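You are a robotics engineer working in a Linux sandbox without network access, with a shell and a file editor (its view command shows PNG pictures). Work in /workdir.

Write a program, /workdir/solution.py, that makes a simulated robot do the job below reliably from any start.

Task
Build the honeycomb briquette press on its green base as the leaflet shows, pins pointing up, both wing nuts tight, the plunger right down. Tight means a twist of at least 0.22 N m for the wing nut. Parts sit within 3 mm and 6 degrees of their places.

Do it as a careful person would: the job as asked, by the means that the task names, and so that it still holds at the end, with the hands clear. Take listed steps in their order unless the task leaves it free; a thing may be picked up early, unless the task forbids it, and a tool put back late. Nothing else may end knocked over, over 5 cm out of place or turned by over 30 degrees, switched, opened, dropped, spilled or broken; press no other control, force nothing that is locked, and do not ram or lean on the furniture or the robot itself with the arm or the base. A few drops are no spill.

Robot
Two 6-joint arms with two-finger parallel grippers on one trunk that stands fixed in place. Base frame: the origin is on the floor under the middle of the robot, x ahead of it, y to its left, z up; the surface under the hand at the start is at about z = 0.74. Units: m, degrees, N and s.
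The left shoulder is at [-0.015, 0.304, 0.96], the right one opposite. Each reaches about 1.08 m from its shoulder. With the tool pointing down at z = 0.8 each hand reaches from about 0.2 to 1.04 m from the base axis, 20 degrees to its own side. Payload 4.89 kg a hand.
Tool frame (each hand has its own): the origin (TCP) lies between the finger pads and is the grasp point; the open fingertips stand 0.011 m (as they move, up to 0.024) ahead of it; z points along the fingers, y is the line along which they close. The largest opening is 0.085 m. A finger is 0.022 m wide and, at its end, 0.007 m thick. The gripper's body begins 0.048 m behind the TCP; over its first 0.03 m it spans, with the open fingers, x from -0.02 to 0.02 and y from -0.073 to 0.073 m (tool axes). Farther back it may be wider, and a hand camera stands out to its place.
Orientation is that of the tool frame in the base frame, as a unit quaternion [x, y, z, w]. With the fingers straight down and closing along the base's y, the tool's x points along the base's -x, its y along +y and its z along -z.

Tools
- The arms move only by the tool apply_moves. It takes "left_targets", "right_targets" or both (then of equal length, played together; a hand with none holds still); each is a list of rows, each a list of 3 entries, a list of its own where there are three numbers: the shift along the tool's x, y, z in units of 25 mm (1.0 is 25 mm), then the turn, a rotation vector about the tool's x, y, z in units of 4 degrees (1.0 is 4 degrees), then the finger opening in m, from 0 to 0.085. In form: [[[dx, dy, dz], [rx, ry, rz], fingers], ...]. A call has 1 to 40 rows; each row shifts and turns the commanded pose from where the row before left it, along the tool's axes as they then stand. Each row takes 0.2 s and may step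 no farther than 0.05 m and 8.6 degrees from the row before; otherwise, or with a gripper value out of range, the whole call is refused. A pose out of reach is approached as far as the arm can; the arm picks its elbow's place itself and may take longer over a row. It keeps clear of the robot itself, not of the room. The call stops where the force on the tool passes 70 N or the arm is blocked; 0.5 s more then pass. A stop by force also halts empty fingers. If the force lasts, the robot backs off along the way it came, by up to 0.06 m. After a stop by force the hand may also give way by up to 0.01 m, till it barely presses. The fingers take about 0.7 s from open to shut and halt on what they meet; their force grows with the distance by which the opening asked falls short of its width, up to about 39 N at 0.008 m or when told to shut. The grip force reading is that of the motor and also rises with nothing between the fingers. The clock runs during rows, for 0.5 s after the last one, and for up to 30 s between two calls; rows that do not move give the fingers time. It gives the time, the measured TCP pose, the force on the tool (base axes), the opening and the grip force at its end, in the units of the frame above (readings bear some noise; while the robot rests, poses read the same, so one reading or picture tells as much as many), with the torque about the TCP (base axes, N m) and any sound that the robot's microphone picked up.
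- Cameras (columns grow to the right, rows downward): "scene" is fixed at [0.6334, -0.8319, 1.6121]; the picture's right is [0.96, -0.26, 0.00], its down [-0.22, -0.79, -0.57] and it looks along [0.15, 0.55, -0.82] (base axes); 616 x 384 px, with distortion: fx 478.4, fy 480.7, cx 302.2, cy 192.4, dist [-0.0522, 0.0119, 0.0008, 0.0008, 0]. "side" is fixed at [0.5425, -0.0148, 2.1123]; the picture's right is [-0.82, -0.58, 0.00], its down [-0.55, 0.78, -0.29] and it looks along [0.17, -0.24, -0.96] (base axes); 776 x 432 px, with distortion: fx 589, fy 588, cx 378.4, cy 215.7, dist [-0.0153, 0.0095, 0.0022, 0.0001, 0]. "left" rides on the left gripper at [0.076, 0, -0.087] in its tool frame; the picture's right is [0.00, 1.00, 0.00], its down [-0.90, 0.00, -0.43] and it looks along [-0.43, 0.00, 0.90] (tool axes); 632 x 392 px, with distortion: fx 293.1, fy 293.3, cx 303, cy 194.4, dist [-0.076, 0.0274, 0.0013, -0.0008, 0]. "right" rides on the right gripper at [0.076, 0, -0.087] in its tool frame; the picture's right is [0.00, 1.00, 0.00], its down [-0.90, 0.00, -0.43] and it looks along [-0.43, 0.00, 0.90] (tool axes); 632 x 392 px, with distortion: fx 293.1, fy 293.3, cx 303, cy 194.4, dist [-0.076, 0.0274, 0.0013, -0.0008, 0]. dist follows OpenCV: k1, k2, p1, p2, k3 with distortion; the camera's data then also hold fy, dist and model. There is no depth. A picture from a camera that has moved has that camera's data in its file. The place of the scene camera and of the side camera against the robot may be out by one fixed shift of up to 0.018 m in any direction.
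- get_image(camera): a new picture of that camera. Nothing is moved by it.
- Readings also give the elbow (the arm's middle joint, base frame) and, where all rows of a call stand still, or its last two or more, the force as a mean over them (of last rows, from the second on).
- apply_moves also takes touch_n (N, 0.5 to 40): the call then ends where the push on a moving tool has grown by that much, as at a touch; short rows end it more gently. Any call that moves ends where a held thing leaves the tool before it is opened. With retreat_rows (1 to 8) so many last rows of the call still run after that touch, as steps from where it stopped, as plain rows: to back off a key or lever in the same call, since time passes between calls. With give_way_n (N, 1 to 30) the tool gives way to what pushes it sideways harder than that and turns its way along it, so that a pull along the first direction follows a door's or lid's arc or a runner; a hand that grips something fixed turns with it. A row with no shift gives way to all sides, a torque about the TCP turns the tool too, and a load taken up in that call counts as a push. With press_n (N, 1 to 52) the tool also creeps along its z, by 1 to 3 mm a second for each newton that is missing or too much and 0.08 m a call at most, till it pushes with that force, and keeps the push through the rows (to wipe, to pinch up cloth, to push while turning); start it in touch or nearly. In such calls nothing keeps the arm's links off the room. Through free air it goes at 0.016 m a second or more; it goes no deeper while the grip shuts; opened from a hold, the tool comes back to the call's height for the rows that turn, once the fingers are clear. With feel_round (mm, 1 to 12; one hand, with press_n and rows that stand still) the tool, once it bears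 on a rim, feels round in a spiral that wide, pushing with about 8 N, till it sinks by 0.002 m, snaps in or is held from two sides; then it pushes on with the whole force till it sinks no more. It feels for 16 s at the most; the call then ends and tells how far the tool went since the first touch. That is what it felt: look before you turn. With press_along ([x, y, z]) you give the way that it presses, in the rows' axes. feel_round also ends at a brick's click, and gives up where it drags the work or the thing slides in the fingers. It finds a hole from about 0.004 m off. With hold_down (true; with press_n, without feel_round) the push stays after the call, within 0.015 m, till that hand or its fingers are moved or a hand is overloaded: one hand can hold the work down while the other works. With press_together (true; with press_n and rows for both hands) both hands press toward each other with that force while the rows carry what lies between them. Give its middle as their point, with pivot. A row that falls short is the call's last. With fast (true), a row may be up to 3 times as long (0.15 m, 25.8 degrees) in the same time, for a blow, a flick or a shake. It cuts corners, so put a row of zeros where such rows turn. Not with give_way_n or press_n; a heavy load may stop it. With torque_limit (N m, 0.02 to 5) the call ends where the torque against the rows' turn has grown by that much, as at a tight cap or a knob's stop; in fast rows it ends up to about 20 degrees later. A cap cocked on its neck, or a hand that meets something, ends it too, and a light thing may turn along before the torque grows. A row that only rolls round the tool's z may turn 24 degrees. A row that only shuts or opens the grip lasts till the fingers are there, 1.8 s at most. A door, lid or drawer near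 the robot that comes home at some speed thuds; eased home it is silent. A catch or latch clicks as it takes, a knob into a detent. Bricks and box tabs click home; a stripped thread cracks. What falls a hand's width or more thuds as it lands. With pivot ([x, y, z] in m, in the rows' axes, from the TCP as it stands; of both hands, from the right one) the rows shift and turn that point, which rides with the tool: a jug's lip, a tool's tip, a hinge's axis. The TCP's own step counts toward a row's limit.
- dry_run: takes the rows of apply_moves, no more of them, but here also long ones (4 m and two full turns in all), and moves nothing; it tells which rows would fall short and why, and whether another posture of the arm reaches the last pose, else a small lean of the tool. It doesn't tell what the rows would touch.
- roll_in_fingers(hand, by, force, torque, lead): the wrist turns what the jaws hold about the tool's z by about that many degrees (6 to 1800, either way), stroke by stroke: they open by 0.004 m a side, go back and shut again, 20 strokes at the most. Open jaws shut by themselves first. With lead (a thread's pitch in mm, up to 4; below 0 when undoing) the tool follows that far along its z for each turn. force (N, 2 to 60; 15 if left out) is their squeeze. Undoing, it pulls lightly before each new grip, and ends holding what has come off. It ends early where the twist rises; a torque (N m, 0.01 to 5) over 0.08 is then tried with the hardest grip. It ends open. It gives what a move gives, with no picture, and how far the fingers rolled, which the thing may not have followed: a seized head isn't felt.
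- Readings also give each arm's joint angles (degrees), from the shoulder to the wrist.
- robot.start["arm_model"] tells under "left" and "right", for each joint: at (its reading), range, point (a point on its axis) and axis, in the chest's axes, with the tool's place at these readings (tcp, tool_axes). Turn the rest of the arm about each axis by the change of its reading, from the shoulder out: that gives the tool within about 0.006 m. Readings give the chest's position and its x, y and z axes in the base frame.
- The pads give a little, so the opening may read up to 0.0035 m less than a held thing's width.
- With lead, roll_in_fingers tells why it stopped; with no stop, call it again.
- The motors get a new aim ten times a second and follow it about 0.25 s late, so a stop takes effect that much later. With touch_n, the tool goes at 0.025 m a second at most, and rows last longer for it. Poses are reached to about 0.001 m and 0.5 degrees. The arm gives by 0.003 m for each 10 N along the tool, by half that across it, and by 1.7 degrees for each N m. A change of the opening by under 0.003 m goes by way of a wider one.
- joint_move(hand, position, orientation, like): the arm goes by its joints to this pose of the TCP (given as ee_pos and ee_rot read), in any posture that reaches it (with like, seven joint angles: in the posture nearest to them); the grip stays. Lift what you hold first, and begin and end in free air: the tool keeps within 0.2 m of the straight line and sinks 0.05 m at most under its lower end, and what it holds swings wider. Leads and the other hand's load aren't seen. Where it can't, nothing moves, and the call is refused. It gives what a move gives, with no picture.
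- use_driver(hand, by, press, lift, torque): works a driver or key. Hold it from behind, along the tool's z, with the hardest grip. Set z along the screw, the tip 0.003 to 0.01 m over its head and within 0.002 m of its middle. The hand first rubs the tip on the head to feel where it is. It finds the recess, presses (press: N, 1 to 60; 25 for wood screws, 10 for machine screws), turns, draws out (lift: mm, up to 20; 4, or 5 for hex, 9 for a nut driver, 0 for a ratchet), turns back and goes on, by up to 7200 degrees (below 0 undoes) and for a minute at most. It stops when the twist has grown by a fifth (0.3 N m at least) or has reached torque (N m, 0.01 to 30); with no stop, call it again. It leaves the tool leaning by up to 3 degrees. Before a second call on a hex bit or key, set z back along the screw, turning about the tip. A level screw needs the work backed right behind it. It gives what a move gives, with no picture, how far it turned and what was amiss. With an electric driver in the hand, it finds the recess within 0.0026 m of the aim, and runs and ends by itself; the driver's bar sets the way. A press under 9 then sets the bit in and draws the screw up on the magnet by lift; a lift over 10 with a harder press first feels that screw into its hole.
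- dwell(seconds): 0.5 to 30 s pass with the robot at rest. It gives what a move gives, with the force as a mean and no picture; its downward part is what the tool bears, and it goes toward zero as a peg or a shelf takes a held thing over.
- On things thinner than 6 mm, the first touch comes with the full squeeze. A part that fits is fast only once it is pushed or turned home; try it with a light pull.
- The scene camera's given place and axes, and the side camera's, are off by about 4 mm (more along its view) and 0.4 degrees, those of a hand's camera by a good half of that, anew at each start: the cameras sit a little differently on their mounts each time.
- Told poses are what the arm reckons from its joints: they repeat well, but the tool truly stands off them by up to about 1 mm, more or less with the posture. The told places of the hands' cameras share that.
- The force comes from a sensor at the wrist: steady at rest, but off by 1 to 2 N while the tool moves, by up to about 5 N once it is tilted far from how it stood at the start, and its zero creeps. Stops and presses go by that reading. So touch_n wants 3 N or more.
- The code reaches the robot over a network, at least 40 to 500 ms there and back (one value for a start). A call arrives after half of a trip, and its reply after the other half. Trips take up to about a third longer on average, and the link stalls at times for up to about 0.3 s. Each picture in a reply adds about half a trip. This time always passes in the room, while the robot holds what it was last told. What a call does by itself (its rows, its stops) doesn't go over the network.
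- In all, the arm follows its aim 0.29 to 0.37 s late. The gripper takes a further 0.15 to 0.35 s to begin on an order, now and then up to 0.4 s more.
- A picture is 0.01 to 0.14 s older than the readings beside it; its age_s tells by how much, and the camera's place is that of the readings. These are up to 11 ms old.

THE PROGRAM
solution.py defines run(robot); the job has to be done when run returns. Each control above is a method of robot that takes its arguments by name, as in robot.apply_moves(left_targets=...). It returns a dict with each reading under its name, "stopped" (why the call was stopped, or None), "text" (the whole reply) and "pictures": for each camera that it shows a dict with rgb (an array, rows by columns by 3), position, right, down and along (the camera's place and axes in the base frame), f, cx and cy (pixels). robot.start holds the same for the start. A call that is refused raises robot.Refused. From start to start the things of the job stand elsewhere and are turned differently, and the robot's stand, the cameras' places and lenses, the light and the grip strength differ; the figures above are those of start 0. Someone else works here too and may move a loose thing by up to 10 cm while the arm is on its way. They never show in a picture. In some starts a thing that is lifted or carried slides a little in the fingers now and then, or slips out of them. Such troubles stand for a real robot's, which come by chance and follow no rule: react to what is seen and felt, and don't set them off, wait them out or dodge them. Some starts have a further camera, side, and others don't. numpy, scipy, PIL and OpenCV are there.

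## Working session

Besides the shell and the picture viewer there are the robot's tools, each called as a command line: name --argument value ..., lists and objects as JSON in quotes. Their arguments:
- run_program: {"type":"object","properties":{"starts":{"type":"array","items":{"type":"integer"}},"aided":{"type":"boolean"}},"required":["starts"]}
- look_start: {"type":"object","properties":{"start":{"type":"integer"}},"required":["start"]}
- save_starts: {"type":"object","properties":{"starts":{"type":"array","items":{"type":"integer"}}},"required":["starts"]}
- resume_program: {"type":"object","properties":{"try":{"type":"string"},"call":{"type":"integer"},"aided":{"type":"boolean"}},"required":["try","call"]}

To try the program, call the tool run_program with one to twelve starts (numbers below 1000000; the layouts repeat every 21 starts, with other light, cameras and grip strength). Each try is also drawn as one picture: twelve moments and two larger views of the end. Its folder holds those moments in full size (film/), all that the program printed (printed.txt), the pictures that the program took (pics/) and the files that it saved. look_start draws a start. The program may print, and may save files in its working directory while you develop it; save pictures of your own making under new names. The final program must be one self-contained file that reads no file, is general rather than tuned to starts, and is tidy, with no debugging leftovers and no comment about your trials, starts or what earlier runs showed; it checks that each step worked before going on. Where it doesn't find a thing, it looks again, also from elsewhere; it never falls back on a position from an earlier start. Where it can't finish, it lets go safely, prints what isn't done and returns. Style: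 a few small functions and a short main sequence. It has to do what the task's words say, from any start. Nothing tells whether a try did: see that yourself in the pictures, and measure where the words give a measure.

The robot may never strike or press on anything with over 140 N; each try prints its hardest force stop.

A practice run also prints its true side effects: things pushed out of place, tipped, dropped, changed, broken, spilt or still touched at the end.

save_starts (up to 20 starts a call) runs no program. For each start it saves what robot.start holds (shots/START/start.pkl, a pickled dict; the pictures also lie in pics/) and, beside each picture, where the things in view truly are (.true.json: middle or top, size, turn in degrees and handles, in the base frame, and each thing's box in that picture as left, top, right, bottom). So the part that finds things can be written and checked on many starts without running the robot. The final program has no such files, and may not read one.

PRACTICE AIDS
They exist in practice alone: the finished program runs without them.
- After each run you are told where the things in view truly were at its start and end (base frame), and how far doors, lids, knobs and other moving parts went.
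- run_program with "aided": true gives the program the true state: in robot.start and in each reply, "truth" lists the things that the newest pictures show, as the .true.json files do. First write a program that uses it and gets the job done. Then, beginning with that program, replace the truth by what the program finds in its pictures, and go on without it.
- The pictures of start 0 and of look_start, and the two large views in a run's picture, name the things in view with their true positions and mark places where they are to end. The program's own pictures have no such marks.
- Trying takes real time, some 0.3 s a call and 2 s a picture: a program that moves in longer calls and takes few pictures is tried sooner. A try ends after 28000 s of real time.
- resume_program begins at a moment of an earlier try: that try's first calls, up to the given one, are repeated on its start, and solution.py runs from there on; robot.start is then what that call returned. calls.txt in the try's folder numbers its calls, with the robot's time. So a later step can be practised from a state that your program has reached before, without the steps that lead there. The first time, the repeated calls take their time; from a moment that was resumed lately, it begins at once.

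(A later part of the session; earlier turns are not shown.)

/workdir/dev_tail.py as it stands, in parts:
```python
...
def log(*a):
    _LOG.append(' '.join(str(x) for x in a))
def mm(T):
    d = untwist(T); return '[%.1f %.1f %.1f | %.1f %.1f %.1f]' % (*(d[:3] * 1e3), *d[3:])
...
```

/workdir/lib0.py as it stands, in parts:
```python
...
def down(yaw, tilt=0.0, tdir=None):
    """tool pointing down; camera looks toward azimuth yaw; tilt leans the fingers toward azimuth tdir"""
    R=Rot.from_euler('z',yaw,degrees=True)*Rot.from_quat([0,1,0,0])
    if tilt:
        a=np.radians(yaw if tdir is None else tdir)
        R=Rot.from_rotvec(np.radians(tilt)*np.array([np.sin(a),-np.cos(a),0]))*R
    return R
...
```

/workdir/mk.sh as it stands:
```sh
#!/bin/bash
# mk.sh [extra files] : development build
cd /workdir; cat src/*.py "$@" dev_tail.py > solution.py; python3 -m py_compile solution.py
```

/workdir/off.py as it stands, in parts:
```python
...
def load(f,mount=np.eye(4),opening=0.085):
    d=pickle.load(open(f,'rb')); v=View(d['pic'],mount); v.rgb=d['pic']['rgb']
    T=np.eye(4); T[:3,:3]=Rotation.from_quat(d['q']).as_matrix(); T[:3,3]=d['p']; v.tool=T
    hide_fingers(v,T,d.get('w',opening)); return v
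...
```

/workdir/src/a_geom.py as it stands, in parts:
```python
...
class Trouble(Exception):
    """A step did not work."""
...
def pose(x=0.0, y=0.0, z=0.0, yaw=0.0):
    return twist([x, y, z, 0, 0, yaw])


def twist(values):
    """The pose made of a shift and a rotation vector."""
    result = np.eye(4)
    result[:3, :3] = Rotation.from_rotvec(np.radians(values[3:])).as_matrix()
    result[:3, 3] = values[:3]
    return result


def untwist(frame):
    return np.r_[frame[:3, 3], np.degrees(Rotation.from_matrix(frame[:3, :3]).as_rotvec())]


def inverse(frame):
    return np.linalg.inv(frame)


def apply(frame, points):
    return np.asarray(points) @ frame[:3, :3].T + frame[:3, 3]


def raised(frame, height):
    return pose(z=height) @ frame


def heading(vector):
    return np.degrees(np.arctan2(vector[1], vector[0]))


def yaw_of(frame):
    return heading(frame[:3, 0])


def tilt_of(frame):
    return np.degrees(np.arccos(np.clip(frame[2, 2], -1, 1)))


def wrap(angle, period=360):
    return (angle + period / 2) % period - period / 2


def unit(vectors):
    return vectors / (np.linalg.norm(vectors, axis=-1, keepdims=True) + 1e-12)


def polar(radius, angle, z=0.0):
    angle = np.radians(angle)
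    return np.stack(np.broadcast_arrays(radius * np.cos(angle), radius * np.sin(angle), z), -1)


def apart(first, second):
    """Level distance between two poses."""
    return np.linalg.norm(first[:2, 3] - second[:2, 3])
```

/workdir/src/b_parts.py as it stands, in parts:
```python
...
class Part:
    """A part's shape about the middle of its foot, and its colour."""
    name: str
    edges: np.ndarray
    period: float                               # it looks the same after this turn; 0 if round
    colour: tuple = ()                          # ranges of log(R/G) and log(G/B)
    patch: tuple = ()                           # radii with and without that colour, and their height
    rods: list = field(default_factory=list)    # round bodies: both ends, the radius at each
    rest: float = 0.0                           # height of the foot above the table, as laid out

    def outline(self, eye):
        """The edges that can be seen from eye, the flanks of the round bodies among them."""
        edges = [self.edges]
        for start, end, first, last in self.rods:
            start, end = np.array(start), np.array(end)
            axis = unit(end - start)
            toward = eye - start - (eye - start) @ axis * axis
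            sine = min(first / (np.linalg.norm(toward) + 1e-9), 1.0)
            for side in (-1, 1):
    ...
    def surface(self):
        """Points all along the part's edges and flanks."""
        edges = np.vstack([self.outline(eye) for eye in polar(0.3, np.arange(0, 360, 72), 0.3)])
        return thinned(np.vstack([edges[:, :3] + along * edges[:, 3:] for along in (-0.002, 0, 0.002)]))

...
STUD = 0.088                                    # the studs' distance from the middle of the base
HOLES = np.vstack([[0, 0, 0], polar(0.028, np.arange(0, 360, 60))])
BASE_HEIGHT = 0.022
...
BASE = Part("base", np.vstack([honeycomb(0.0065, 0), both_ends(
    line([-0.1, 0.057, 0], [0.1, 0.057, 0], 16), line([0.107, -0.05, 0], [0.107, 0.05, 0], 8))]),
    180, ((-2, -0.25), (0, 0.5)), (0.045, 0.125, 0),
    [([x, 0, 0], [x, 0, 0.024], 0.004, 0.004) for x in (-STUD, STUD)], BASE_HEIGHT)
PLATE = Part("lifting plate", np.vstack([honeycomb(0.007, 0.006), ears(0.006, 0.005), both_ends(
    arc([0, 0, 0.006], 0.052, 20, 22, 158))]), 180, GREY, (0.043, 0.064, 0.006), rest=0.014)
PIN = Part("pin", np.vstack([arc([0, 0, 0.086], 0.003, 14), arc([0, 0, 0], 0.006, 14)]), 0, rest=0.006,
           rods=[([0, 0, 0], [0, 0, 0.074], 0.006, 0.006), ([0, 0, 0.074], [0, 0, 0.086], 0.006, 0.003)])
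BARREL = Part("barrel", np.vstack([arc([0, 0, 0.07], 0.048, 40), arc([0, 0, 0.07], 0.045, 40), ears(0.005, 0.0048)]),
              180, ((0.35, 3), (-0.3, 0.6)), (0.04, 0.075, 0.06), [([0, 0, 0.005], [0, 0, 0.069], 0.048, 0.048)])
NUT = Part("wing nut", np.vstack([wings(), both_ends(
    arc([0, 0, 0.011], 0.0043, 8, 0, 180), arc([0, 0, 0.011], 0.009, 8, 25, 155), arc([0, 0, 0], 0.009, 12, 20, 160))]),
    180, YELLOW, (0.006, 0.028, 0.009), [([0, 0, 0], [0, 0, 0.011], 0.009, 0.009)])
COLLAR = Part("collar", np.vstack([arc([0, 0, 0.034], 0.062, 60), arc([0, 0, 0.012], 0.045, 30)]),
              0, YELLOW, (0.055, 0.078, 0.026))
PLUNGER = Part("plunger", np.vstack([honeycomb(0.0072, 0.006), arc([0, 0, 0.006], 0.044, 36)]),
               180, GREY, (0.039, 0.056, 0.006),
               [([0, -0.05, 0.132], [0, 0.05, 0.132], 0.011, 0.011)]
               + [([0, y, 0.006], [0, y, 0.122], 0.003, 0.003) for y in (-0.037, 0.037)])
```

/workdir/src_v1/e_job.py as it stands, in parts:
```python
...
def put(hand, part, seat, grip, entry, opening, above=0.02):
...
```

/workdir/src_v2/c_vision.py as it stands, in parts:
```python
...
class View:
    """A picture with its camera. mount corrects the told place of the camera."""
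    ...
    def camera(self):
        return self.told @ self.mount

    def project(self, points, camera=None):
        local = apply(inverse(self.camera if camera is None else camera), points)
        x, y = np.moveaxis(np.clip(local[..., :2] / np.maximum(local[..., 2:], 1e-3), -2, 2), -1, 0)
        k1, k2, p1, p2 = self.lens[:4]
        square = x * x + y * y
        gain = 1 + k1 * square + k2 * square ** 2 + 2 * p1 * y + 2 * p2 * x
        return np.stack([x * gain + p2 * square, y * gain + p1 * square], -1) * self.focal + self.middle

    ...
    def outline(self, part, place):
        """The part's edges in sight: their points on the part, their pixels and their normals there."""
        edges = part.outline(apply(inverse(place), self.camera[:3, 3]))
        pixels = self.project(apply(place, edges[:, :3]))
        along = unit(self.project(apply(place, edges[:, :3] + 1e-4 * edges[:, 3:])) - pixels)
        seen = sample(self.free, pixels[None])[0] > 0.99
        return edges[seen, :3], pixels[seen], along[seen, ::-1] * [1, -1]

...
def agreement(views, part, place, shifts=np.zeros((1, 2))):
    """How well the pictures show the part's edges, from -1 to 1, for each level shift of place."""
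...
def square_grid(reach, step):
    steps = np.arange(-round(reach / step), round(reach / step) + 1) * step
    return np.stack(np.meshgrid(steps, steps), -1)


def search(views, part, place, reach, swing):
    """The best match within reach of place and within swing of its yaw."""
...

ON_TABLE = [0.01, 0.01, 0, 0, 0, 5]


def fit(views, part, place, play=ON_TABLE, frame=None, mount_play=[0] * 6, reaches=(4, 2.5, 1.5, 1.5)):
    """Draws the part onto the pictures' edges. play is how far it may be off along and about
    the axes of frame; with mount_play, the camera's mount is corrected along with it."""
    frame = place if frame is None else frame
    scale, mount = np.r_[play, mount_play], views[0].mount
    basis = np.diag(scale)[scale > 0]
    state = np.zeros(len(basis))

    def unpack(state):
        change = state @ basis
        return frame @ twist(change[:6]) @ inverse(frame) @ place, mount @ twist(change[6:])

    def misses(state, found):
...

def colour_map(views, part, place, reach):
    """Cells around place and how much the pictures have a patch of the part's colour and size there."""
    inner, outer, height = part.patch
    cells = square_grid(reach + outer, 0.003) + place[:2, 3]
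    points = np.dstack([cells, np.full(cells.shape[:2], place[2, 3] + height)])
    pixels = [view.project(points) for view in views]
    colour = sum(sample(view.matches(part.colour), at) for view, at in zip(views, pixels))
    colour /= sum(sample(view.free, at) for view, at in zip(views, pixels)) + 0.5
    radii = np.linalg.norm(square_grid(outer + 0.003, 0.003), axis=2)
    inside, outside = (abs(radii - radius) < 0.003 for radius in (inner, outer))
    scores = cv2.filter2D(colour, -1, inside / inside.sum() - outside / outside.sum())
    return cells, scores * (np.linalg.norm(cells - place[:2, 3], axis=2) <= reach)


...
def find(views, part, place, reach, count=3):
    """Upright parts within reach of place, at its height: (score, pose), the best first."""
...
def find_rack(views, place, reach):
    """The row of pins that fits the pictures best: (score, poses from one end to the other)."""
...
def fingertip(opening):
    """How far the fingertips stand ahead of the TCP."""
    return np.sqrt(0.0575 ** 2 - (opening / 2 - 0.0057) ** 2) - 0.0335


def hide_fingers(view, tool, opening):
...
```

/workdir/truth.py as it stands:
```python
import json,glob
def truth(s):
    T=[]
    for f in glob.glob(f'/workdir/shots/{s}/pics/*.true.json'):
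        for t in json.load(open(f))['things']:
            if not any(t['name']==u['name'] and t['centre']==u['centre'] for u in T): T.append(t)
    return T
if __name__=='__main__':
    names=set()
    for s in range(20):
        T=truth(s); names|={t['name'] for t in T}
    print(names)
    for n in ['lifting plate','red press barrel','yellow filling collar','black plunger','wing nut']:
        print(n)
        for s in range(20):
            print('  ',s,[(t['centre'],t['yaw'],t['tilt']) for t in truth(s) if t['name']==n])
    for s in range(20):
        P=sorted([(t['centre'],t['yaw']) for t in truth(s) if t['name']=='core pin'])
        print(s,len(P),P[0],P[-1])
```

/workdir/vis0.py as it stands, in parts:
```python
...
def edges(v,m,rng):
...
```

```bash
cd /workdir && python3 - <<'E'
p='src/b_parts.py'; s=open(p).read()
s=s.replace('''    rest: float = 0.0                           # height of the foot above the table, as laid out
''','''    rest: float = 0.0                           # height of the foot above the table, as laid out
    sunk: float = 0.0                           # so much of it may be hidden in a hole while it stands
''')
s=s.replace('''0.006, 14)]), 0, rest=0.006,''','''0.006, 14)]), 0, rest=0.006, sunk=0.02,''')
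open(p,'w').write(s)
p='src/c_vision.py'; s=open(p).read()
s=s.replace('''        pixels = self.project(apply(place, edges[:, :3]))
''','''        edges = edges[edges[:, 2] >= part.sunk * (tilt_of(place) < 15)]
        pixels = self.project(apply(place, edges[:, :3]))
''')
s=s.replace('''    frame = place if frame is None else frame
''','''    frame = pose(*apply(place, part.surface.mean(0))) if frame is None else frame
''').replace("the axes of frame; with","the axes of frame (level ones if left out); with").replace('''"""Draws the part onto the pictures' edges. play is how far it may be off along and about
    the axes of frame (level ones if left out); with mount_play, the camera's mount is corrected along with it."""''','''"""Draws the part onto the pictures' edges. play is how far it may be off along and about the axes
    of frame (level ones if left out); with mount_play, the camera's mount is corrected along with it."""''')
s=s.replace("""ON_TABLE = [0.01, 0.01, 0, 0, 0, 5]
""","""ON_TABLE = [0.01, 0.01, 0, 0, 0, 5]
ANY_WAY = [0.003] * 3 + [3] * 3
""")
open(p,'w').write(s)
E
cat > src/d_hand.py <<'E'

# ---------------------------------------------------------------- the hand

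DOWN = np.diag([-1.0, 1, -1, 1])    # fingers down, closing along y, the camera on the -x side
SHOULDER = np.array([0.06, -0.42, 0.96])
REACH = 0.812                       # from the shoulder to the first wrist joint
SCATTER = np.array([0.0003] * 3 + [0.2] * 3)


def wrist(tool):
    """The way from the shoulder to the first wrist joint, and the hand's roll from the middle of its range."""
    centre = apply(tool, [0, 0, -0.242]) - SHOULDER
    side = polar(1, heading(centre) + np.degrees(np.arccos(0.134 / np.hypot(*centre[:2]))))
    link = unit(np.cross(tool[:3, 2], side))
    return centre - 0.134 * side - 0.1 * link, heading(-link @ tool[:3, :3])


def within_reach(tool):
    way = wrist(tool)[0]
    return pose(*unit(way) * min(REACH - np.linalg.norm(way), 0)) @ tool


def lean_of(tool):
    return tilt_of(tool @ DOWN)


def boxes(opening):
    """The hand from its fingertips to its wrist: least and greatest x, y and z of each section."""
    tip, half = fingertip(opening), opening / 2
    return np.array([[(left, -wide, back), (right, wide, front)] for left, right, wide, back, front in [
        (-0.011, 0.011, half + 0.007, tip - 0.007, tip),
        (-0.012, 0.012, half + 0.013, tip - 0.042, tip - 0.007),
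        (-0.02, 0.02, half + 0.036, tip - 0.06, tip - 0.042),
        (-0.02, 0.02, half / 4 + 0.063, -0.085, tip - 0.06),
        (-0.045, 0.1, 0.045, -0.2, -0.085),
        (-0.07, 0.07, 0.07, -0.31, -0.19)]])


def room(tool, opening, points):
    """The gap between the hand and the nearest of these points."""
    local = apply(inverse(tool), points)
    return min(np.maximum(low - local, local - high).max(1).min() for low, high in boxes(opening))


def lowest(tool, opening):
    return tool[2, 3] + (boxes(opening) * tool[2, :3]).min(1).sum(1).min()


def between(start, goal, step):
    """Poses on the straight way to goal; the wrist rolls the way round that its range allows."""
    turn = wrist(goal)[1] - wrist(start)[1]
    turn += wrap(heading(-goal[:3, 0]) - heading(-start[:3, 0]) - turn)
    lean = untwist(inverse(start) @ pose(yaw=-turn) @ goal)[3:]
    way = goal[:3, 3] - start[:3, 3]
    count = int(np.ceil(max(np.linalg.norm(way) / step, (abs(turn) + np.linalg.norm(lean)) / 8, 1)))
    path = []
    for share in np.arange(1, count + 1) / count:
        path.append(pose(yaw=share * turn) @ start @ twist(np.r_[0, 0, 0, share * lean]))
        path[-1][:3, 3] = start[:3, 3] + share * way
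    return path


class Hand:
    """The right arm with its fingers and camera."""

    def __init__(self, robot):
        self.robot, self.mount, self.opening = robot, np.eye(4), 0.085
        self.held = 0.0                 # the width of what is in the fingers
        self.clear = 0.9                # the height that clears everything on the table
        self.note(robot.start)
        self.aim = self.tool

    def note(self, reply):
        """Takes in a reply's readings; tells whether the call ran to its end."""
        self.tool = pose(*reply["right_ee_pos"])
        self.tool[:3, :3] = Rotation.from_quat(reply["right_ee_rot"]).as_matrix()
        self.width = reply["right_gripper_width"]
        self.force, self.torque = np.array(reply["right_force"]), np.array(reply["right_ft_torque"])
        return not reply.get("stopped")

    def follow(self, path, loaded=False, **options):
        """Goes through the poses, a row each. In free air, the aim takes up any miss beyond the arm's scatter."""
        steps = [untwist(inverse(a) @ b) for a, b in zip([self.aim] + path, path)]
        rows = [[list(step[:3] / 0.025), list(step[3:] / 4), self.opening] for step in steps]
        done = all(self.note(self.robot.apply_moves(right_targets=rows[k:k + 40], **options))
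                   for k in range(0, len(rows), 40))
        miss = untwist(inverse(path[-1]) @ self.tool) * (not loaded)
        self.aim = path[-1] @ twist(miss - np.clip(miss, -SCATTER, SCATTER)) if done else self.tool
        if self.width < self.held * 0.4:
            self.held = 0.0
            raise Trouble("it slipped out of the fingers")
        return done

    def move(self, *goals, step=0.03, **options):
        path = [self.aim]
        for goal in goals:
            path += between(path[-1], goal, step)
        return self.follow([within_reach(place) for place in path[1:] + path[-1:]], **options)

    def rise(self, height, **options):
        return self.move(raised(self.aim, height), **options)

    def go(self, *goals):
        if not self.move(*goals) or apart(goals[-1], self.tool) > 0.005:
            raise Trouble("the hand did not get to its goal")

    def travel(self, goal):
        """Takes the empty hand up, across and down to goal."""
        height = max(self.clear + 0.025, goal[2, 3]) if apart(goal, self.tool) > 0.02 else goal[2, 3]
        self.go(*[raised(place, max(height - place[2, 3], 0)) for place in (self.tool, goal)], goal)

    def settle(self, goal):
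        """Ends right on goal. The last steps are downward ones, as tiny corrections alone are not followed."""
        for height in (0.008, 0.004, 0):
            self.go(raised(goal, height))

    def fingers(self, opening):
        self.opening, self.held = opening, 0.0
        self.follow([self.aim] * 2, loaded=True)

    def look(self):
        reply = self.robot.get_image(camera="right")
        view = View(reply["pictures"]["right"], self.mount)
        hide_fingers(view, self.tool, self.width)
        return view

E
cat > src/e_bench.py <<'E'

# ---------------------------------------------------------------- the table

@dataclass(eq=False)
class Thing:
    """A part, where it was last known to be, and its pose in the tool's frame while it is held."""
    part: Part
    place: np.ndarray = None
    lost: bool = True
    grip: np.ndarray = None


def survey(hand, place, turn=0):
    """Eight pictures from above place, all the way round."""
    hand.opening = 0.085
    views = []
    for yaw, ahead, height in ([(y, 0.04, 0.25) for y in (-45, -135)] + [(y, 0, 0.16) for y in (-135, -45, 45, 135)]
                               + [(y, 0.04, 0.25) for y in (135, 45)]):
        height = max(place[2, 3] + height, hand.clear + 0.025)
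        hand.travel(pose(*place[:2, 3], height, yaw + turn) @ pose(ahead) @ DOWN)
        views.append(hand.look())
    return views


def find_base(hand):
    """The base's pose and the survey that shows it."""
    views = [View(picture) for picture in hand.robot.start["pictures"].values()]
    level = pose(0.6, -0.2, 0.74 + BASE_HEIGHT)
    cells, scores = colour_map(views, BASE, level, 0.7)
    place = pose(*cells.reshape(-1, 2)[scores.argmax()], level[2, 3])
    for turn in (0, 20):
        views = survey(hand, place, turn)
        for _, base in find(views, BASE, place, 0.1 + turn / 100, 1):
            place = base = true_mount(views, pose(*base[:3, 3], wrap(yaw_of(base), 180)))
            if agreement(views, BASE, base)[0] > 0.6:
                base = fit(views, BASE, raised(base, feel_height(hand, base)), mount_play=MOUNT_PLAY)
                hand.mount = views[0].mount
                log('base', untwist(base), untwist(hand.mount), agreement(views, BASE, base))
                return base, views
    raise Trouble("the base was not found")


def feel_height(hand, base):
    """How much higher the base's top is felt than it was thought to be."""
    spot = base @ pose(0.055, 0, fingertip(0)) @ DOWN
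    hand.opening = 0
    hand.go(raised(spot, 0.06), raised(spot, 0.008))
    if hand.move(raised(spot, -0.01), step=0.001, touch_n=4):
        raise Trouble("the base was not felt")
    return hand.tool[2, 3] - spot[2, 3]


class Bench:
    """The base and the parts around it."""

    def __init__(self, hand):
        self.hand = hand
        self.base, views = find_base(hand)
        self.table = raised(self.base, -BASE_HEIGHT)
        self.things = [Thing(part) for part in [PLATE, BARREL, COLLAR, PLUNGER, NUT, NUT] + [PIN] * len(HOLES)]
        self.plate, self.barrel, self.collar, self.plunger = self.things[:4]
        self.nuts, self.pins = self.things[4:6], self.things[6:]
        self.fixtures = [apply(self.base, BASE.solid)]
        score, slots = find_rack(views, raised(self.table, PIN.rest), 0.33)
        log('rack', score)
        for pin, slot in zip(self.pins, slots if score > 0.2 else []):
            pin.place, pin.lost = fit(views, PIN, slot), False
            self.fixtures.append(apply(slot, np.insert(square_grid(0.018, 0.004).reshape(-1, 2), 2, 0.014, axis=1)))
        for thing in self.things[:6]:
            self.spot(thing, views)
        if not self.plate.lost:
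            self.fixtures.append(apply(raised(self.plate.place, -0.006), PLATE.solid))

    def spot(self, thing, views):
        """Finds the thing in a survey, apart from others of its kind."""
        part = thing.part
        taken = [other.place for other in self.things if other.part is part and not other.lost]
        found = [result for rest in {part.rest, 0} for result in find(views, part, raised(self.table, rest), 0.36, 8)
                 if all(apart(result[1], place) > 0.015 for place in taken)]
        score, place = max(found, key=lambda result: result[0], default=(0, None))
        log('spot', part.name, score, None if place is None else untwist(place))
        if score > 0.47:
            thing.place, thing.lost = place, False

    def locate(self, thing):
        """Looks for a thing whose place is not known, from other sides if need be."""
        for turn in (0, 20, -20):
            if thing.lost:
                self.spot(thing, survey(self.hand, self.base, turn))
        if thing.lost:
            raise Trouble("it was not found")

    def points(self, but):
        """Points all over the fixtures and the other things."""
        return np.vstack(self.fixtures + [apply(thing.place, thing.part.solid) for thing in self.things
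                                          if thing is not but and not thing.lost])

    def margin(self, tool, opening, points):
        """The least of the hand's margins at this pose: room, reach and roll. Below zero it does not go there."""
        way, roll = wrist(tool)
        margins = [0.015, (REACH - np.linalg.norm(way)) / 3, (168 - abs(roll)) / 1500]
        if lowest(tool, opening) < self.table[2, 3]:
            margins.append(lowest(tool, opening) - self.table[2, 3])
        if lean_of(tool) > 35:
            open_side = pose(*unit(SHOULDER - self.base[:3, 3]) * 0.15) @ self.base
            margins += [(0.25 - apart(tool @ pose(z=-0.242), open_side)) / 3, (SHOULDER + way)[2] - 0.905]
        return min(margins + [room(tool, opening, points)]) if min(margins) > -0.01 else min(margins) - 0.1

    def ease(self, tool, opening, points):
        """The margin, with a liking for the camera toward the press."""
        margin = self.margin(tool, opening, points)
        return margin - (margin < 0) - 0.02 * apart(tool @ pose(0.08), self.base) - 5e-6 * abs(wrist(tool)[1])

    def easiest(self, thing, places, grasp, opening):
        points = self.points(thing)
        best = max(places, key=lambda place: self.ease(place @ grasp, opening, points))
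        log('easiest', thing.part.name, untwist(best), 'margin %.4f roll %.0f' % (self.margin(best @ grasp, opening, points), wrist(best @ grasp)[1]))
        return best

    def route(self, thing, goal):
        """The hand's way with the held thing to goal: round the press, and no higher than it has to be."""
        start, points, centre = self.hand.aim, self.points(thing), self.base[:3, 3]
        path = [start] + between(start, goal, 0.025)
        radii = [apart(tool @ thing.grip, self.base) for tool in path]
        for k, radius in enumerate(radii):
            outward = unit(((path[k] @ thing.grip)[:3, 3] - centre) * [1, 1, 0])
            path[k] = pose(*outward * max(min(radii[0], radii[-1]) - radius, 0)) @ path[k]
        swept = [apply(tool @ thing.grip, thing.part.solid) for tool in path]
        feet = [body[:, 2].min() for body in swept]
        under = cKDTree(np.vstack(swept)[:, :2]).query(points[:, :2], distance_upper_bound=0.01)[0] < 1
        height = max(points[under, 2].max(initial=self.table[2, 3] + 0.025) + 0.015, feet[0] + 0.02, feet[-1])
        for height in height + np.arange(0, 0.15, 0.01):
            level = [raised(tool, height - foot) for tool, foot in zip(path, feet)]
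            if min(room(tool, self.hand.width, points) for tool in level) > 0.006:
                break
        log('route', thing.part.name, 'foot %.3f' % height, len(path))
        return level + [goal]

E
python3 - <<'E'
p='/workdir/src/c_vision.py'; s=open(p).read()
s=s.replace("""ANY_WAY = [0.003] * 3 + [3] * 3
""","""ANY_WAY = [0.003] * 3 + [3] * 3
MOUNT_PLAY = [0.003] * 3 + [0.4] * 3
""")
s=s.replace('''def colour_map(''','''def true_mount(views, base):
    """Corrects the camera's mount in views of the base from all sides, and gives the base's pose."""
    def match(shift):
        for view in views:
            view.mount = pose(*shift)
        place = search(views, BASE, base, 0.009, 0)
        return agreement(views, BASE, place)[0], place
    base = pose(*base[:3, 3], np.median([yaw_of(fit([view], BASE, search([view], BASE, base, 0.02, 6)))
                                         for view in views]))
    _, base = match(max(square_grid(0.012, 0.002).reshape(-1, 2), key=lambda shift: match(shift)[0]))
    return fit(views, BASE, base, mount_play=MOUNT_PLAY, reaches=(4, 4, 2.5, 1.5, 1.5))


def colour_map(''',1)
open(p,'w').write(s)
E
cat > t5.py <<'E'
from off import *
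for d in sorted(glob.glob('runs/005_start*'))+sorted(glob.glob('runs/014_start*')):
    V=[load(f) for f in sorted(glob.glob(d+'/p*.pkl'))[:8]]
    t=time.time()
    place=pose(*V[2].tool[:2,3],0.762)
    s,b=find(V,BASE,place,0.1,1)[0]
    b=true_mount(V,pose(*b[:3,3],wrap(yaw_of(b),180)))
    print(d[5:],'%.2f'%s,untwist(b)[[0,1,5]],agreement(V,BASE,b),(untwist(V[0].mount)*[1e3,1e3,1e3,1,1,1]).round(1),'%.1fs'%(time.time()-t))
E
python3 t5.py
```

```text
Traceback (most recent call last):
  File "/workdir/t5.py", line 5, in <module>
    place=pose(*V[2].tool[:2,3],0.762)
                ~^^^
IndexError: list index out of range
```

```bash
cd /workdir && ls runs/005_start0 | head -20; sed -n 1,12p t3.py
```

```text
calls.txt
film
film.png
h-135.pkl
h-135.png
h-45.pkl
h-45.png
h135.pkl
h135.png
h45.pkl
h45.png
l-135.pkl
l-135.png
l-45.pkl
l-45.png
l135.pkl
l135.png
l45.pkl
l45.png
pics
from off import *
import sys
for s in map(int,sys.argv[1:]):
    V=[load(f'runs/005_start{s}/{n}.pkl') for n in 'h-45 h-135 l-135 l-45 l45 l135 h135 h45'.split()]
    T=truth(s)
    r=find(V,BASE,pose(*V[2].tool[:2,3],0.762),0.1,1); B=r[0][1]
    B=fit(V,BASE,B,mount_play=[.003]*3+[.4]*3,reaches=(6,4,2.5,1.5,1.5))
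    out=['base %.2f'%r[0][0],untwist(B)[:2]]
    for part,n in ((PLATE,3),(BARREL,3),(NUT,8),(COLLAR,3),(PLUNGER,3)):
        t=time.time(); r=find(V,part,pose(*B[:2,3],0.74+part.rest),0.36,n)
        out+=[part.name]+['%.2f'%q for q,P in r[:2+(part is NUT)]]+['(%.0fs)'%(time.time()-t)]
        if part is PLATE: out.append('flat %.2f'%find(V,part,pose(*B[:2,3],0.74),0.36,1)[0][0])
```

```bash
cd /workdir && sed -i "s|    V=\[load(f) for f in sorted(glob.glob(d+'/p\*.pkl'))\[:8\]\]|    V=[load(f) for f in sorted(glob.glob(d+'/p*.pkl'))[:8]] or [load(f'{d}/{n}.pkl') for n in 'h-45 h-135 l-135 l-45 l45 l135 h135 h45'.split()]|" t5.py && python3 t5.py
```

```text
005_start0 0.88 [ 0.8128 -0.3746 44.9836] [0.8276] [ 0.  -0.   0.5  0.1 -0.   0.2] 5.0s
005_start1 0.84 [ 0.8484 -0.3394 44.9686] [0.8379] [-0.1 -1.3  4.7 -0.1  0.1  0.1] 5.1s
005_start10 0.85 [ 0.8132 -0.3746 45.0089] [0.8298] [ 0.5 -1.4  4.5 -0.1 -0.1  0.1] 4.8s
005_start11 0.69 [ 0.7785 -0.4098 44.8018] [0.8188] [ 1.9 -0.5  3.6 -0.1  0.   0.1] 4.9s
005_start2 0.68 [ 0.8131 -0.375  45.0295] [0.8309] [ 1.9  1.4 -2.  -0.1 -0.   0. ] 5.2s
005_start3 0.81 [ 0.8138 -0.3747 45.0311] [0.8265] [-2.1 -1.7  2.  -0.1  0.1  0. ] 5.0s
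005_start4 0.74 [ 0.8135 -0.3745 45.097 ] [0.8291] [-1.7 -0.5 -0.8 -0.3 -0.1  0.3] 5.0s
005_start5 0.87 [ 0.849  -0.3394 44.9499] [0.8237] [ 0.2 -1.1  0.7 -0.1  0.1 -0. ] 5.1s
005_start6 0.88 [ 0.8131 -0.3743 45.0774] [0.8397] [-0.2  0.2  0.1 -0.  -0.1  0. ] 5.2s
005_start7 0.85 [ 0.8133 -0.3743 45.0544] [0.8277] [ 1.7 -1.1 -0.9 -0.2 -0.1 -0. ] 5.1s
005_start8 0.84 [ 0.7778 -0.4101 45.0557] [0.812] [-0.8 -1.   1.6 -0.3  0.1  0.1] 4.9s
005_start9 0.85 [ 0.8139 -0.3753 44.736 ] [0.8374] [-0.1  0.3  2.  -0.  -0.   0.1] 4.7s
014_start0 0.88 [ 0.8128 -0.3746 45.096 ] [0.8279] [-0.6  0.1  0.5  0.1  0.1  0.1] 4.8s
014_start1 0.84 [ 0.8485 -0.3396 44.8274] [0.833] [ 0.  -1.6  4.6 -0.1  0.   0.3] 4.9s
014_start13 0.59 [ 0.8135 -0.3748 44.8818] [0.8198] [ 4.2  1.5  2.7 -0.3 -0.1 -0.1] 5.0s
014_start17 0.86 [ 0.8131 -0.374  45.1131] [0.8174] [ 0.9  0.8 -1.1 -0.1 -0.1  0. ] 4.9s
014_start5 0.87 [ 0.8489 -0.3394 44.8756] [0.8299] [ 0.2 -1.1  0.7 -0.1  0.   0. ] 4.3s
014_start7 0.85 [ 0.8133 -0.3744 45.0416] [0.8243] [ 1.6 -0.8 -0.9 -0.2 -0.1 -0. ] 4.3s
```

```bash
cd /workdir && rm src/e_job.py && cat > src/f_grip.py <<'E'

# ---------------------------------------------------------------- gripping and placing

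@dataclass
class Way:
    """How a part is held and set down."""
    tips: np.ndarray            # where the fingertips go on the part
    width: float                # of the part between them
    opening: float              # on the way to it
    release: float              # on letting go
    entry: float = 0.006        # height over its seat from which it may meet something
    slack: float = 0.005        # a touch this near to its seat means that it is in
    turns: tuple = (0, 180)     # about the part's axis, for other grasps of the same kind
    play: tuple = (0.002, 0.001, 0.001, 1, 3, 1)

    @cached_property
    def grasp(self):
        return self.tips @ pose(z=fingertip(self.width)) @ DOWN

    def around(self, place):
        return [place @ pose(yaw=turn) for turn in self.turns]


def slanted(height, yaw, lean, bite):
    """Fingertips that lean from a part's axis and pass it by bite, with the camera on either side."""
    tips = pose(z=height, yaw=yaw) @ twist([0.011 * abs(np.cos(np.radians(lean))) - bite, 0, 0, 0, lean, 0])
    return [tips, tips @ pose(yaw=180)]


ROUND = range(0, 360, 15)
NUT_PLAY = (0.002, 0.0003, 0.0003, 0, 1, 0)
BY_EAR = Way(pose(0.066, 0, 0.001), 0.032, 0.046, 0.042, entry=0.026)
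BY_SHANK = Way(pose(z=0.061), 0.012, 0.026, 0.016, entry=0.02, slack=0.008, turns=ROUND)
BY_WALL = Way(pose(0, 0.0462, 0.05), 0.004, 0.02, 0.008, entry=0.066)
BY_WINGS = Way(pose(z=0.0165), 0.0045, 0.014, 0.009, entry=0.016, slack=0.0115, play=NUT_PLAY)
BY_RIM = Way(twist([0, 0.0515, 0.018, -28, 0, 0]), 0.005, 0.02, 0.012, entry=0.012, turns=ROUND)
BY_HANDLE = Way(pose(z=0.117, yaw=90), 0.022, 0.04, 0.036, entry=0.09)
SPARE_WAYS = {
    PIN.name: [Way(tips, 0.012, 0.026, 0.026, turns=ROUND) for height in (0.025, 0.043, 0.06) for lean in (45, 90)
               for tips in slanted(height, 0, lean, 0.005)],
    NUT.name: [Way(pose(0.021, 0, 0.016), 0.004, 0.009, 0.012, play=NUT_PLAY),
               Way(pose(0, -0.007, 0.0155, -90), 0.037, 0.045, 0.045)]}


def best_grasp(bench, thing, place, ways):
    """Of all these grasps on the thing at place, the easiest: its margin, its way and the place turned for it."""
    points = bench.points(thing)
    way, place = max(((way, turned) for way in ways for turned in way.around(place)),
                     key=lambda pair: bench.ease(pair[1] @ pair[0].grasp, pair[0].opening, points))
    return bench.margin(place @ way.grasp, way.opening, points), way, place


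def take(bench, thing, way):
    """Looks at the thing from close by, goes to it by touch and grips it."""
    hand, part = bench.hand, thing.part
    place = best_grasp(bench, thing, thing.place, [way])[2]
    log('take', part.name, untwist(place), 'margin %.4f' % bench.margin(place @ way.grasp, way.opening, bench.points(thing)), 'lean %.0f' % lean_of(place @ way.grasp))
    thing.lost = True
    hand.opening = way.opening
    hand.travel(raised(place @ way.grasp @ pose(z=-0.03), 0.012))
    hand.settle(place @ way.grasp @ pose(z=-0.03))
    views = [hand.look()]
    thing.place = fit(views, part, search(views, part, place, 0.003, 3))
    log('relook', part.name, agreement(views, part, thing.place), mm(inverse(place) @ thing.place))
    if agreement(views, part, thing.place)[0] < 0.22:
        raise Trouble("it is no longer there")
    goal = thing.place @ way.grasp
    if not hand.move(goal, step=0.004, touch_n=8) and np.linalg.norm((goal - hand.tool)[:3, 3]) > 0.003:
        raise Trouble("the fingers met something")
    hand.fingers(0)
    if abs(hand.width - way.width) > 0.0025:
        raise Trouble("the fingers did not close on it properly")
    hand.held, thing.grip = hand.width, inverse(hand.tool) @ thing.place


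def measure_grip(hand, thing, way):
    """Sees how the thing sits in the fingers now; it may have slid in them."""
    views, part = [hand.look()], replace(thing.part, sunk=0)
    slides = [pose(x, 0, z) for x in (0, -0.004, 0.004) for z in (0, 0.004)]
    places = [fit(views, part, hand.tool @ slide @ thing.grip, way.play, hand.tool) for slide in slides]
    scores = [agreement(views, part, place)[0] - 0.04 * (k > 0) for k, place in enumerate(places)]
    log('in hand', part.name, np.round(scores, 2), mm(inverse(hand.tool) @ places[np.argmax(scores)] @ inverse(thing.grip)), 'w', hand.width, 'grip', untwist(thing.grip).round(5).tolist())
    thing.grip = inverse(hand.tool) @ places[np.argmax(scores)]


def lower(hand, thing, way, seat):
    """Lowers the held thing by touch, feeling round where it bears on a rim; tells whether it went in."""
    goal = seat @ inverse(thing.grip)
    hand.settle(raised(goal, way.entry + 0.004))
    for _ in range(3):
        left = hand.aim[2, 3] - goal[2, 3] + 0.008
        hand.move(raised(hand.aim, -left), step=max(left / 35, 0.001), touch_n=6)
        log('lowered', mm(inverse(seat) @ hand.tool @ thing.grip), hand.force, hand.torque)
        if (hand.tool @ thing.grip)[2, 3] - seat[2, 3] < way.slack:
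            return True
        hand.follow([hand.aim] * 3, press_n=8, feel_round=3, press_along=list(-hand.tool[2, :3]))
        log('felt', mm(inverse(seat) @ hand.tool @ thing.grip), hand.force)
        hand.move(raised(pose(*(hand.tool @ thing.grip - seat)[:3, 3]) @ goal, 0.003))
    return False


def set_down(bench, thing, way, seats):
    """Carries the held thing to the easiest of the seats and lowers it there."""
    hand = bench.hand
    seat = bench.easiest(thing, seats, inverse(thing.grip), way.release)
    hand.rise(0.015, step=0.005)
    for _ in range(3):
        hand.go(*bench.route(thing, raised(seat, way.entry + 0.016) @ inverse(thing.grip)))
        measure_grip(hand, thing, way)
        if lower(hand, thing, way, seat):
            thing.place, thing.grip = seat, None
            return
    raise Trouble("it does not go in")


def let_go(hand, way):
    hand.fingers(way.release)
    hand.move(hand.aim @ pose(z=-0.05), step=0.01)


def check(hand, thing):
    """Sees that the thing stands where it was put."""
    views = [hand.look()]
    place = fit(views, thing.part, thing.place, ANY_WAY)
    log('placed', thing.part.name, agreement(views, thing.part, place), mm(inverse(thing.place) @ place))
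    thing.lost = False


def back_off(bench, thing, way):
    """Puts down what is still held, and takes the hand away."""
    hand = bench.hand
    if thing.grip is not None and hand.held:
        set_down(bench, thing, way, [thing.place])
    elif thing.grip is not None:
        log('LOST', thing.part.name, untwist(hand.tool @ thing.grip))
        hand.clear = max(hand.clear, apply(hand.tool @ thing.grip, thing.part.surface)[:, 2].max())
        thing.grip = None
    let_go(hand, way)


def bring(bench, thing, way, seats, finish=None):
    """One attempt to bring the thing to one of the seats; tells whether it worked."""
    try:
        take(bench, thing, way)
        set_down(bench, thing, way, seats)
        if finish:
            finish(bench, thing)
    except Trouble as trouble:
        log('TROUBLE', thing.part.name, trouble)
        print(f"{thing.part.name}: {trouble}")
        back_off(bench, thing, way)
        return False
    let_go(bench.hand, way)
    check(bench.hand, thing)
    return not thing.lost


def free_seats(bench, thing, stance=np.eye(4)):
    """Places on the table where the thing has room, in this stance."""
    body = apply(stance, thing.part.surface)
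    stance = pose(*-body[:, :2].mean(0), -body[:, 2].min()) @ stance
    spots = [bench.table @ pose(*polar(radius, bearing)) for radius in (0.125, 0.155) for bearing in ROUND]
    gaps = cKDTree(bench.points(thing)[:, :2]).query([spot[:2, 3] for spot in spots])[0]
    needed = min(gaps.max(), np.ptp(body[:, :2], axis=0).max() / 2 + 0.025)
    return [spot @ pose(yaw=yaw) @ stance for spot, gap in zip(spots, gaps) if gap >= needed for yaw in ROUND[::2]]


def fetch_out(bench, thing):
    """Stands up in the open a thing that lies or is hemmed in; failing that, lays it where that can be done."""
    ways = SPARE_WAYS.get(thing.part.name, [])
    standing = [way for way in ways if lean_of(way.grasp) < 50]
    for choice in filter(None, (standing, ways)):
        margin, way, _ = best_grasp(bench, thing, thing.place, choice)
        if margin > -0.001 and choice is standing:
            return bring(bench, thing, way, free_seats(bench, thing))
        if margin > -0.003:
            seats = free_seats(bench, thing, DOWN @ inverse(way.grasp))
            handy = [seat for seat in seats[::5] if best_grasp(bench, thing, seat, standing)[0] > 0]
            return bring(bench, thing, way, handy or seats)
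    raise Trouble("the hand cannot get at it")


def install(bench, thing, way, seats, finish=None):
    """Brings the thing to one of the seats, starting over where that goes wrong."""
    for _ in range(8):
        bench.locate(thing)
        if tilt_of(thing.place) > 40 or best_grasp(bench, thing, thing.place, [way])[0] < -0.003:
            fetch_out(bench, thing)
        elif bring(bench, thing, way, seats, finish):
            return
    raise Trouble(f"the {thing.part.name} could not be set in place")

E
cat > src/g_job.py <<'E'

# ---------------------------------------------------------------- the wing nuts

PITCH = 0.00125
TIGHT = 0.45                    # N m, as read while turning
NUT_SEAT = 0.011                # on the barrel's ear, over the base


def half_turn(hand, axis):
    """Turns the nut on by half a turn; tells whether it came tight on the way."""
    idle = hand.torque[2]
    helix = [axis @ pose(z=PITCH * angle / 360, yaw=angle) for angle in range(15, 181, 15)]
    if hand.follow(helix, loaded=True, torque_limit=0.25) and hand.torque[2] - idle < 0.2:
        return False
    for _ in range(12):
        hand.follow([hand.aim @ pose(yaw=turn) for turn in (1.5, 3)], loaded=True)
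        if hand.torque[2] - idle > TIGHT:
            return True
    raise Trouble("the nut neither runs freely nor comes tight")


def regrip(hand, axis):
    """Opens, rises over the wings, turns back and grips the nut again."""
    hand.opening, hand.held = BY_WINGS.release, 0.0
    up = raised(axis, 0.013)
    back = [up @ pose(yaw=angle) for angle in [180, *range(180, -1, -20), 0]]
    hand.follow([hand.aim] * 4 + back + [raised(axis, 0.006), axis])
    hand.fingers(0)
    if abs(hand.width - BY_WINGS.width) > 0.002 or hand.tool[2, 3] - axis[2, 3] > 0.003:
        raise Trouble("the fingers missed the wings")


def screw_down(bench, nut):
    """Screws the held nut down its stud till it is tight. The fingertips stay above the stud."""
    hand = bench.hand
    seated = (nut.place @ BY_WINGS.grasp)[2, 3]
    axis = pose(*hand.aim[:3, 3], heading(-hand.aim[:3, 0])) @ DOWN
    for _ in range(24):
        start = hand.tool
        if half_turn(hand, axis):
            log('tight', _, 'dz %.1f' % (1e3 * (hand.tool[2, 3] - seated)))
            nut.place = pose(*nut.place[:3, 3], heading(-hand.tool[:3, 0]))
            return
        axis[:2, 3] = (start[:2, 3] + hand.tool[:2, 3]) / 2
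        axis[2, 3] = max(axis[2, 3] - PITCH / 2, seated + 0.0008)
        regrip(hand, axis)
    raise Trouble("the nut does not come tight")


def stud_seat(bench, side):
    """A nut's seat, turned so that the wrist has half a turn ahead of it."""
    spot = apply(bench.base, [side * STUD, 0, NUT_SEAT])
    return pose(*spot, heading(spot - SHOULDER) + 40)


# ---------------------------------------------------------------- the job

def room_for(way, place, points):
    """The gap that the best of these grasps leaves to the points."""
    return max(room(turned @ way.grasp, way.opening, points) for turned in way.around(place))


def clear_nuts(bench):
    """Moves a nut outward if the base, or later the barrel, would keep the hand from it."""
    press = apply(bench.base, np.vstack([BASE.solid, BARREL.solid + [0, 0, 0.006]]))
    for nut in bench.nuts:
        for _ in range(4):
            bench.locate(nut)
            if apart(nut.place, bench.base) > 0.115 and room_for(BY_WINGS, nut.place, press) > 0.006:
                break
            fetch_out(bench, nut)


def clear_plunger(bench, spot):
    """Moves the plunger to spot if the hand would meet it at the nuts."""
    bench.locate(bench.plunger)
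    points = apply(bench.plunger.place, PLUNGER.solid)
    places = [stud_seat(bench, side) @ pose(yaw=yaw) for side in (-1, 1) for yaw in ROUND]
    gap = min([room(place @ BY_WINGS.grasp, BY_WINGS.opening, points) for place in places]
              + [room_for(BY_WINGS, nut.place, points) for nut in bench.nuts])
    log('plunger gap', gap)
    if gap < 0.008:
        bearing = heading(spot[:3, 3] - bench.base[:3, 3])
        install(bench, bench.plunger, BY_HANDLE, BY_HANDLE.around(pose(*spot[:3, 3], bearing)))


def pin_seats(bench):
    """For each hole, from the far side toward the rack, the seats at which the camera has a free view."""
    rack = pose(*np.mean([pin.place[:3, 3] for pin in bench.pins], axis=0))
    holes = sorted((bench.base @ pose(*hole[:2], -0.014) for hole in HOLES), key=lambda hole: -apart(hole, rack))
    return [sorted((hole @ pose(yaw=yaw) for yaw in ROUND[::4]), key=lambda seat: apart(seat @ pose(-0.08), rack))[:2]
            for hole in holes]


def run(robot):
    hand = Hand(robot)
    bench = Bench(hand)
    base = bench.base
    clear_nuts(bench)
    install(bench, bench.plate, BY_EAR, BY_EAR.around(base))
    for pin, seats in zip(sorted(bench.pins, key=lambda pin: apart(pin.place, base)), pin_seats(bench)):
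        install(bench, pin, BY_SHANK, seats)
    bench.locate(bench.barrel)
    vacated = bench.barrel.place
    install(bench, bench.barrel, BY_WALL, BY_WALL.around(raised(base, 0.006)))
    clear_plunger(bench, vacated)
    for nut, side in zip(sorted(bench.nuts, key=lambda nut: apart(nut.place, stud_seat(bench, 1))), (1, -1)):
        install(bench, nut, BY_WINGS, [stud_seat(bench, side)], screw_down)
    install(bench, bench.collar, BY_RIM, BY_RIM.around(raised(base, 0.066)))
    install(bench, bench.plunger, BY_HANDLE, BY_HANDLE.around(raised(base, 0.006)))
    hand.rise(0.1)
E
python3 - <<'E'
p='/workdir/src/e_bench.py'; s=open(p).read()
s=s.replace("""        margins = [0.015, (REACH - np.linalg.norm(way)) / 3, (168 - abs(roll)) / 1500]
""","""        margins = [0.015, (REACH - np.linalg.norm(way)) / 3, (168 - abs(roll)) / 1500, (52 - lean_of(tool)) / 300]
""")
s=s.replace("""        best = max(places, key=lambda place: self.ease(place @ grasp, opening, points))
""","""        best = max(places, key=lambda place: self.ease(place @ grasp, opening, points) - 0.02 * apart(place, thing.place))
""")
open(p,'w').write(s)
E
cat > x4.py <<'E'

# ---- experiment: let go mid-carry
def _drop(bench, thing, way, seats, share):
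    hand = bench.hand
    take(bench, thing, way)
    seat = bench.easiest(thing, seats, inverse(thing.grip), way.release)
    hand.rise(0.015, step=0.005)
    path = [hand.aim]
    for g in bench.route(thing, raised(seat, way.entry + 0.016) @ inverse(thing.grip)): path += between(path[-1], g, 0.03)
    k = int(share * (len(path) - 1))
    path = (path + path[-1:] * 4)[:k + 5]
    steps = [untwist(inverse(a) @ b) for a, b in zip(path, path[1:])]
    rows = [[list(s[:3] / 0.025), list(s[3:] / 4), 0 if i < k - 1 else way.width + 0.012] for i, s in enumerate(steps)]
    hand.note(hand.robot.apply_moves(right_targets=rows[:40])); hand.aim = hand.tool; hand.held = 0
    thing.drop = hand.tool @ thing.grip
    log('DROPPED', thing.part.name, share, untwist(thing.drop))
    thing.grip = None
    let_go(hand, way)

def _save(bench, name):
    pickle.dump(dict(base=bench.base, fixtures=bench.fixtures, things=[(t.part.name, t.place, t.lost, getattr(t, 'drop', None)) for t in bench.things]), open(name, 'wb'))

def run(robot):
    hand = Hand(robot); bench = Bench(hand); base = bench.base
    _save(bench, 'state0.pkl')
    rng = np.random.default_rng(int(abs(robot.start['left_ee_pos'][1]) * 1e6 + bench.nuts[0].place[0, 3] * 1e6))
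    install(bench, bench.plate, BY_EAR, BY_EAR.around(base))
    for k, (pin, seats) in enumerate(zip(sorted(bench.pins, key=lambda pin: apart(pin.place, base)), pin_seats(bench))):
        try:
            if k < 4: bring(bench, pin, BY_SHANK, seats)
            else: _drop(bench, pin, BY_SHANK, seats, [0.95, 0.6, 0.3][k - 4] + rng.uniform(-0.15, 0.05))
        except Trouble as t: log('X', t); pin.grip = None; let_go(hand, BY_SHANK)
    for nut, side in zip(sorted(bench.nuts, key=lambda nut: apart(nut.place, stud_seat(bench, 1))), (1, -1)):
        try: _drop(bench, nut, BY_WINGS, [stud_seat(bench, side)], rng.uniform(0.3, 1))
        except Trouble as t: log('X', t); nut.grip = None; let_go(hand, BY_WINGS)
    log('SURVEY'); survey(hand, base)
    _save(bench, 'state1.pkl')
E
./mk.sh x4.py && cat > t4.py <<'E'
# plan-only test on the true layouts
import pickle,glob,sys,time
for f in sorted(glob.glob('/workdir/src/*.py')): exec(compile(open(f).read(),f,'exec'))
np.set_printoptions(precision=3,suppress=True,linewidth=170)
from truth import truth
B={0:1,1:2,2:1,3:1,4:1,5:2,6:1,7:1,8:0,9:1,10:1,11:0,12:1,13:1,14:1,15:1,16:2,17:1,18:1,19:1}
BASES=[(0.778,-0.410),(0.813,-0.375),(0.849,-0.339)]
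class H:
    def rise(s,*a): pass
def Hand(r): return H()
def init(self,hand):
    T=truth(S); self.hand=hand
    self.base=pose(*BASES[B[S]],0.762,45); self.table=raised(self.base,-0.022)
    g=lambda n:[pose(*t['centre'][:2],t['foot_top_z'][0],t['yaw']) for t in T if t['name']==n]
    self.things=[Thing(p,q,False) for p,n in ((PLATE,'lifting plate'),(BARREL,'red press barrel'),(COLLAR,'yellow filling collar'),(PLUNGER,'black plunger'),(NUT,'wing nut'),(PIN,'core pin')) for q in g(n)]
    self.plate,self.barrel,self.collar,self.plunger=self.things[:4]
    self.nuts=[t for t in self.things if t.part is NUT]; self.pins=[t for t in self.things if t.part is PIN]
    self.fixtures=[apply(self.base,BASE.solid),apply(raised(self.plate.place,-0.006),PLATE.solid)]+[apply(p.place, np.insert(square_grid(0.018, 0.004).reshape(-1, 2), 2, 0.014, axis=1)) for p in self.pins]
Bench.__init__=init
def bring(bench,thing,way,seats,finish=None):
    m,_,p=best_grasp(bench,thing,thing.place,[way])
    thing.grip=inverse(way.grasp); s=bench.easiest(thing,seats,way.grasp,way.release)
    m2=bench.margin(s@way.grasp,way.release,bench.points(thing))
    bench.hand.aim=raised(p@way.grasp,0.015); bench.hand.width=way.width
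    r=bench.route(thing,raised(s,way.entry+0.016)@way.grasp)
    foot=(r[0]@thing.grip)[2,3]
    OUT.append('%s%s %.0f/%.0f h%.0f'%(thing.part.name.split()[-1][:3],'*'*(s[2,3]<0.745),m*1e3,m2*1e3,(foot-0.74)*1e3))
    thing.place=s; return True
log=lambda *a: None
if __name__=='__main__':
  for S in map(int,sys.argv[1:]):
    OUT=[]; t=time.time()
    try: run(None)
    except Trouble as e: OUT.append(str(e))
    print(S,'|'.join(OUT),'%.0fs'%(time.time()-t))
E
python3 t4.py $(seq 0 19)
```

```text
Traceback (most recent call last):
  File "/workdir/t4.py", line 33, in <module>
    try: run(None)
         ~~~^^^^^^
  File "/workdir/src/g_job.py", line 99, in run
    clear_nuts(bench)
    ~~~~~~~~~~^^^^^^^
  File "/workdir/src/g_job.py", line 71, in clear_nuts
    fetch_out(bench, nut)
    ~~~~~~~~~^^^^^^^^^^^^
  File "/workdir/src/f_grip.py", line 175, in fetch_out
    return bring(bench, thing, way, free_seats(bench, thing))
  File "/workdir/t4.py", line 27, in bring
    OUT.append('%s%s %.0f/%.0f h%.0f'%(thing.part.name.split()[-1][:3],'*'*(s[2,3]<0.745),m*1e3,m2*1e3,(foot-0.74)*1e3))
                                                                       ~~~^^~~~~~~~~~~~~~
TypeError: can't multiply sequence by non-int of type 'numpy.bool'
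```

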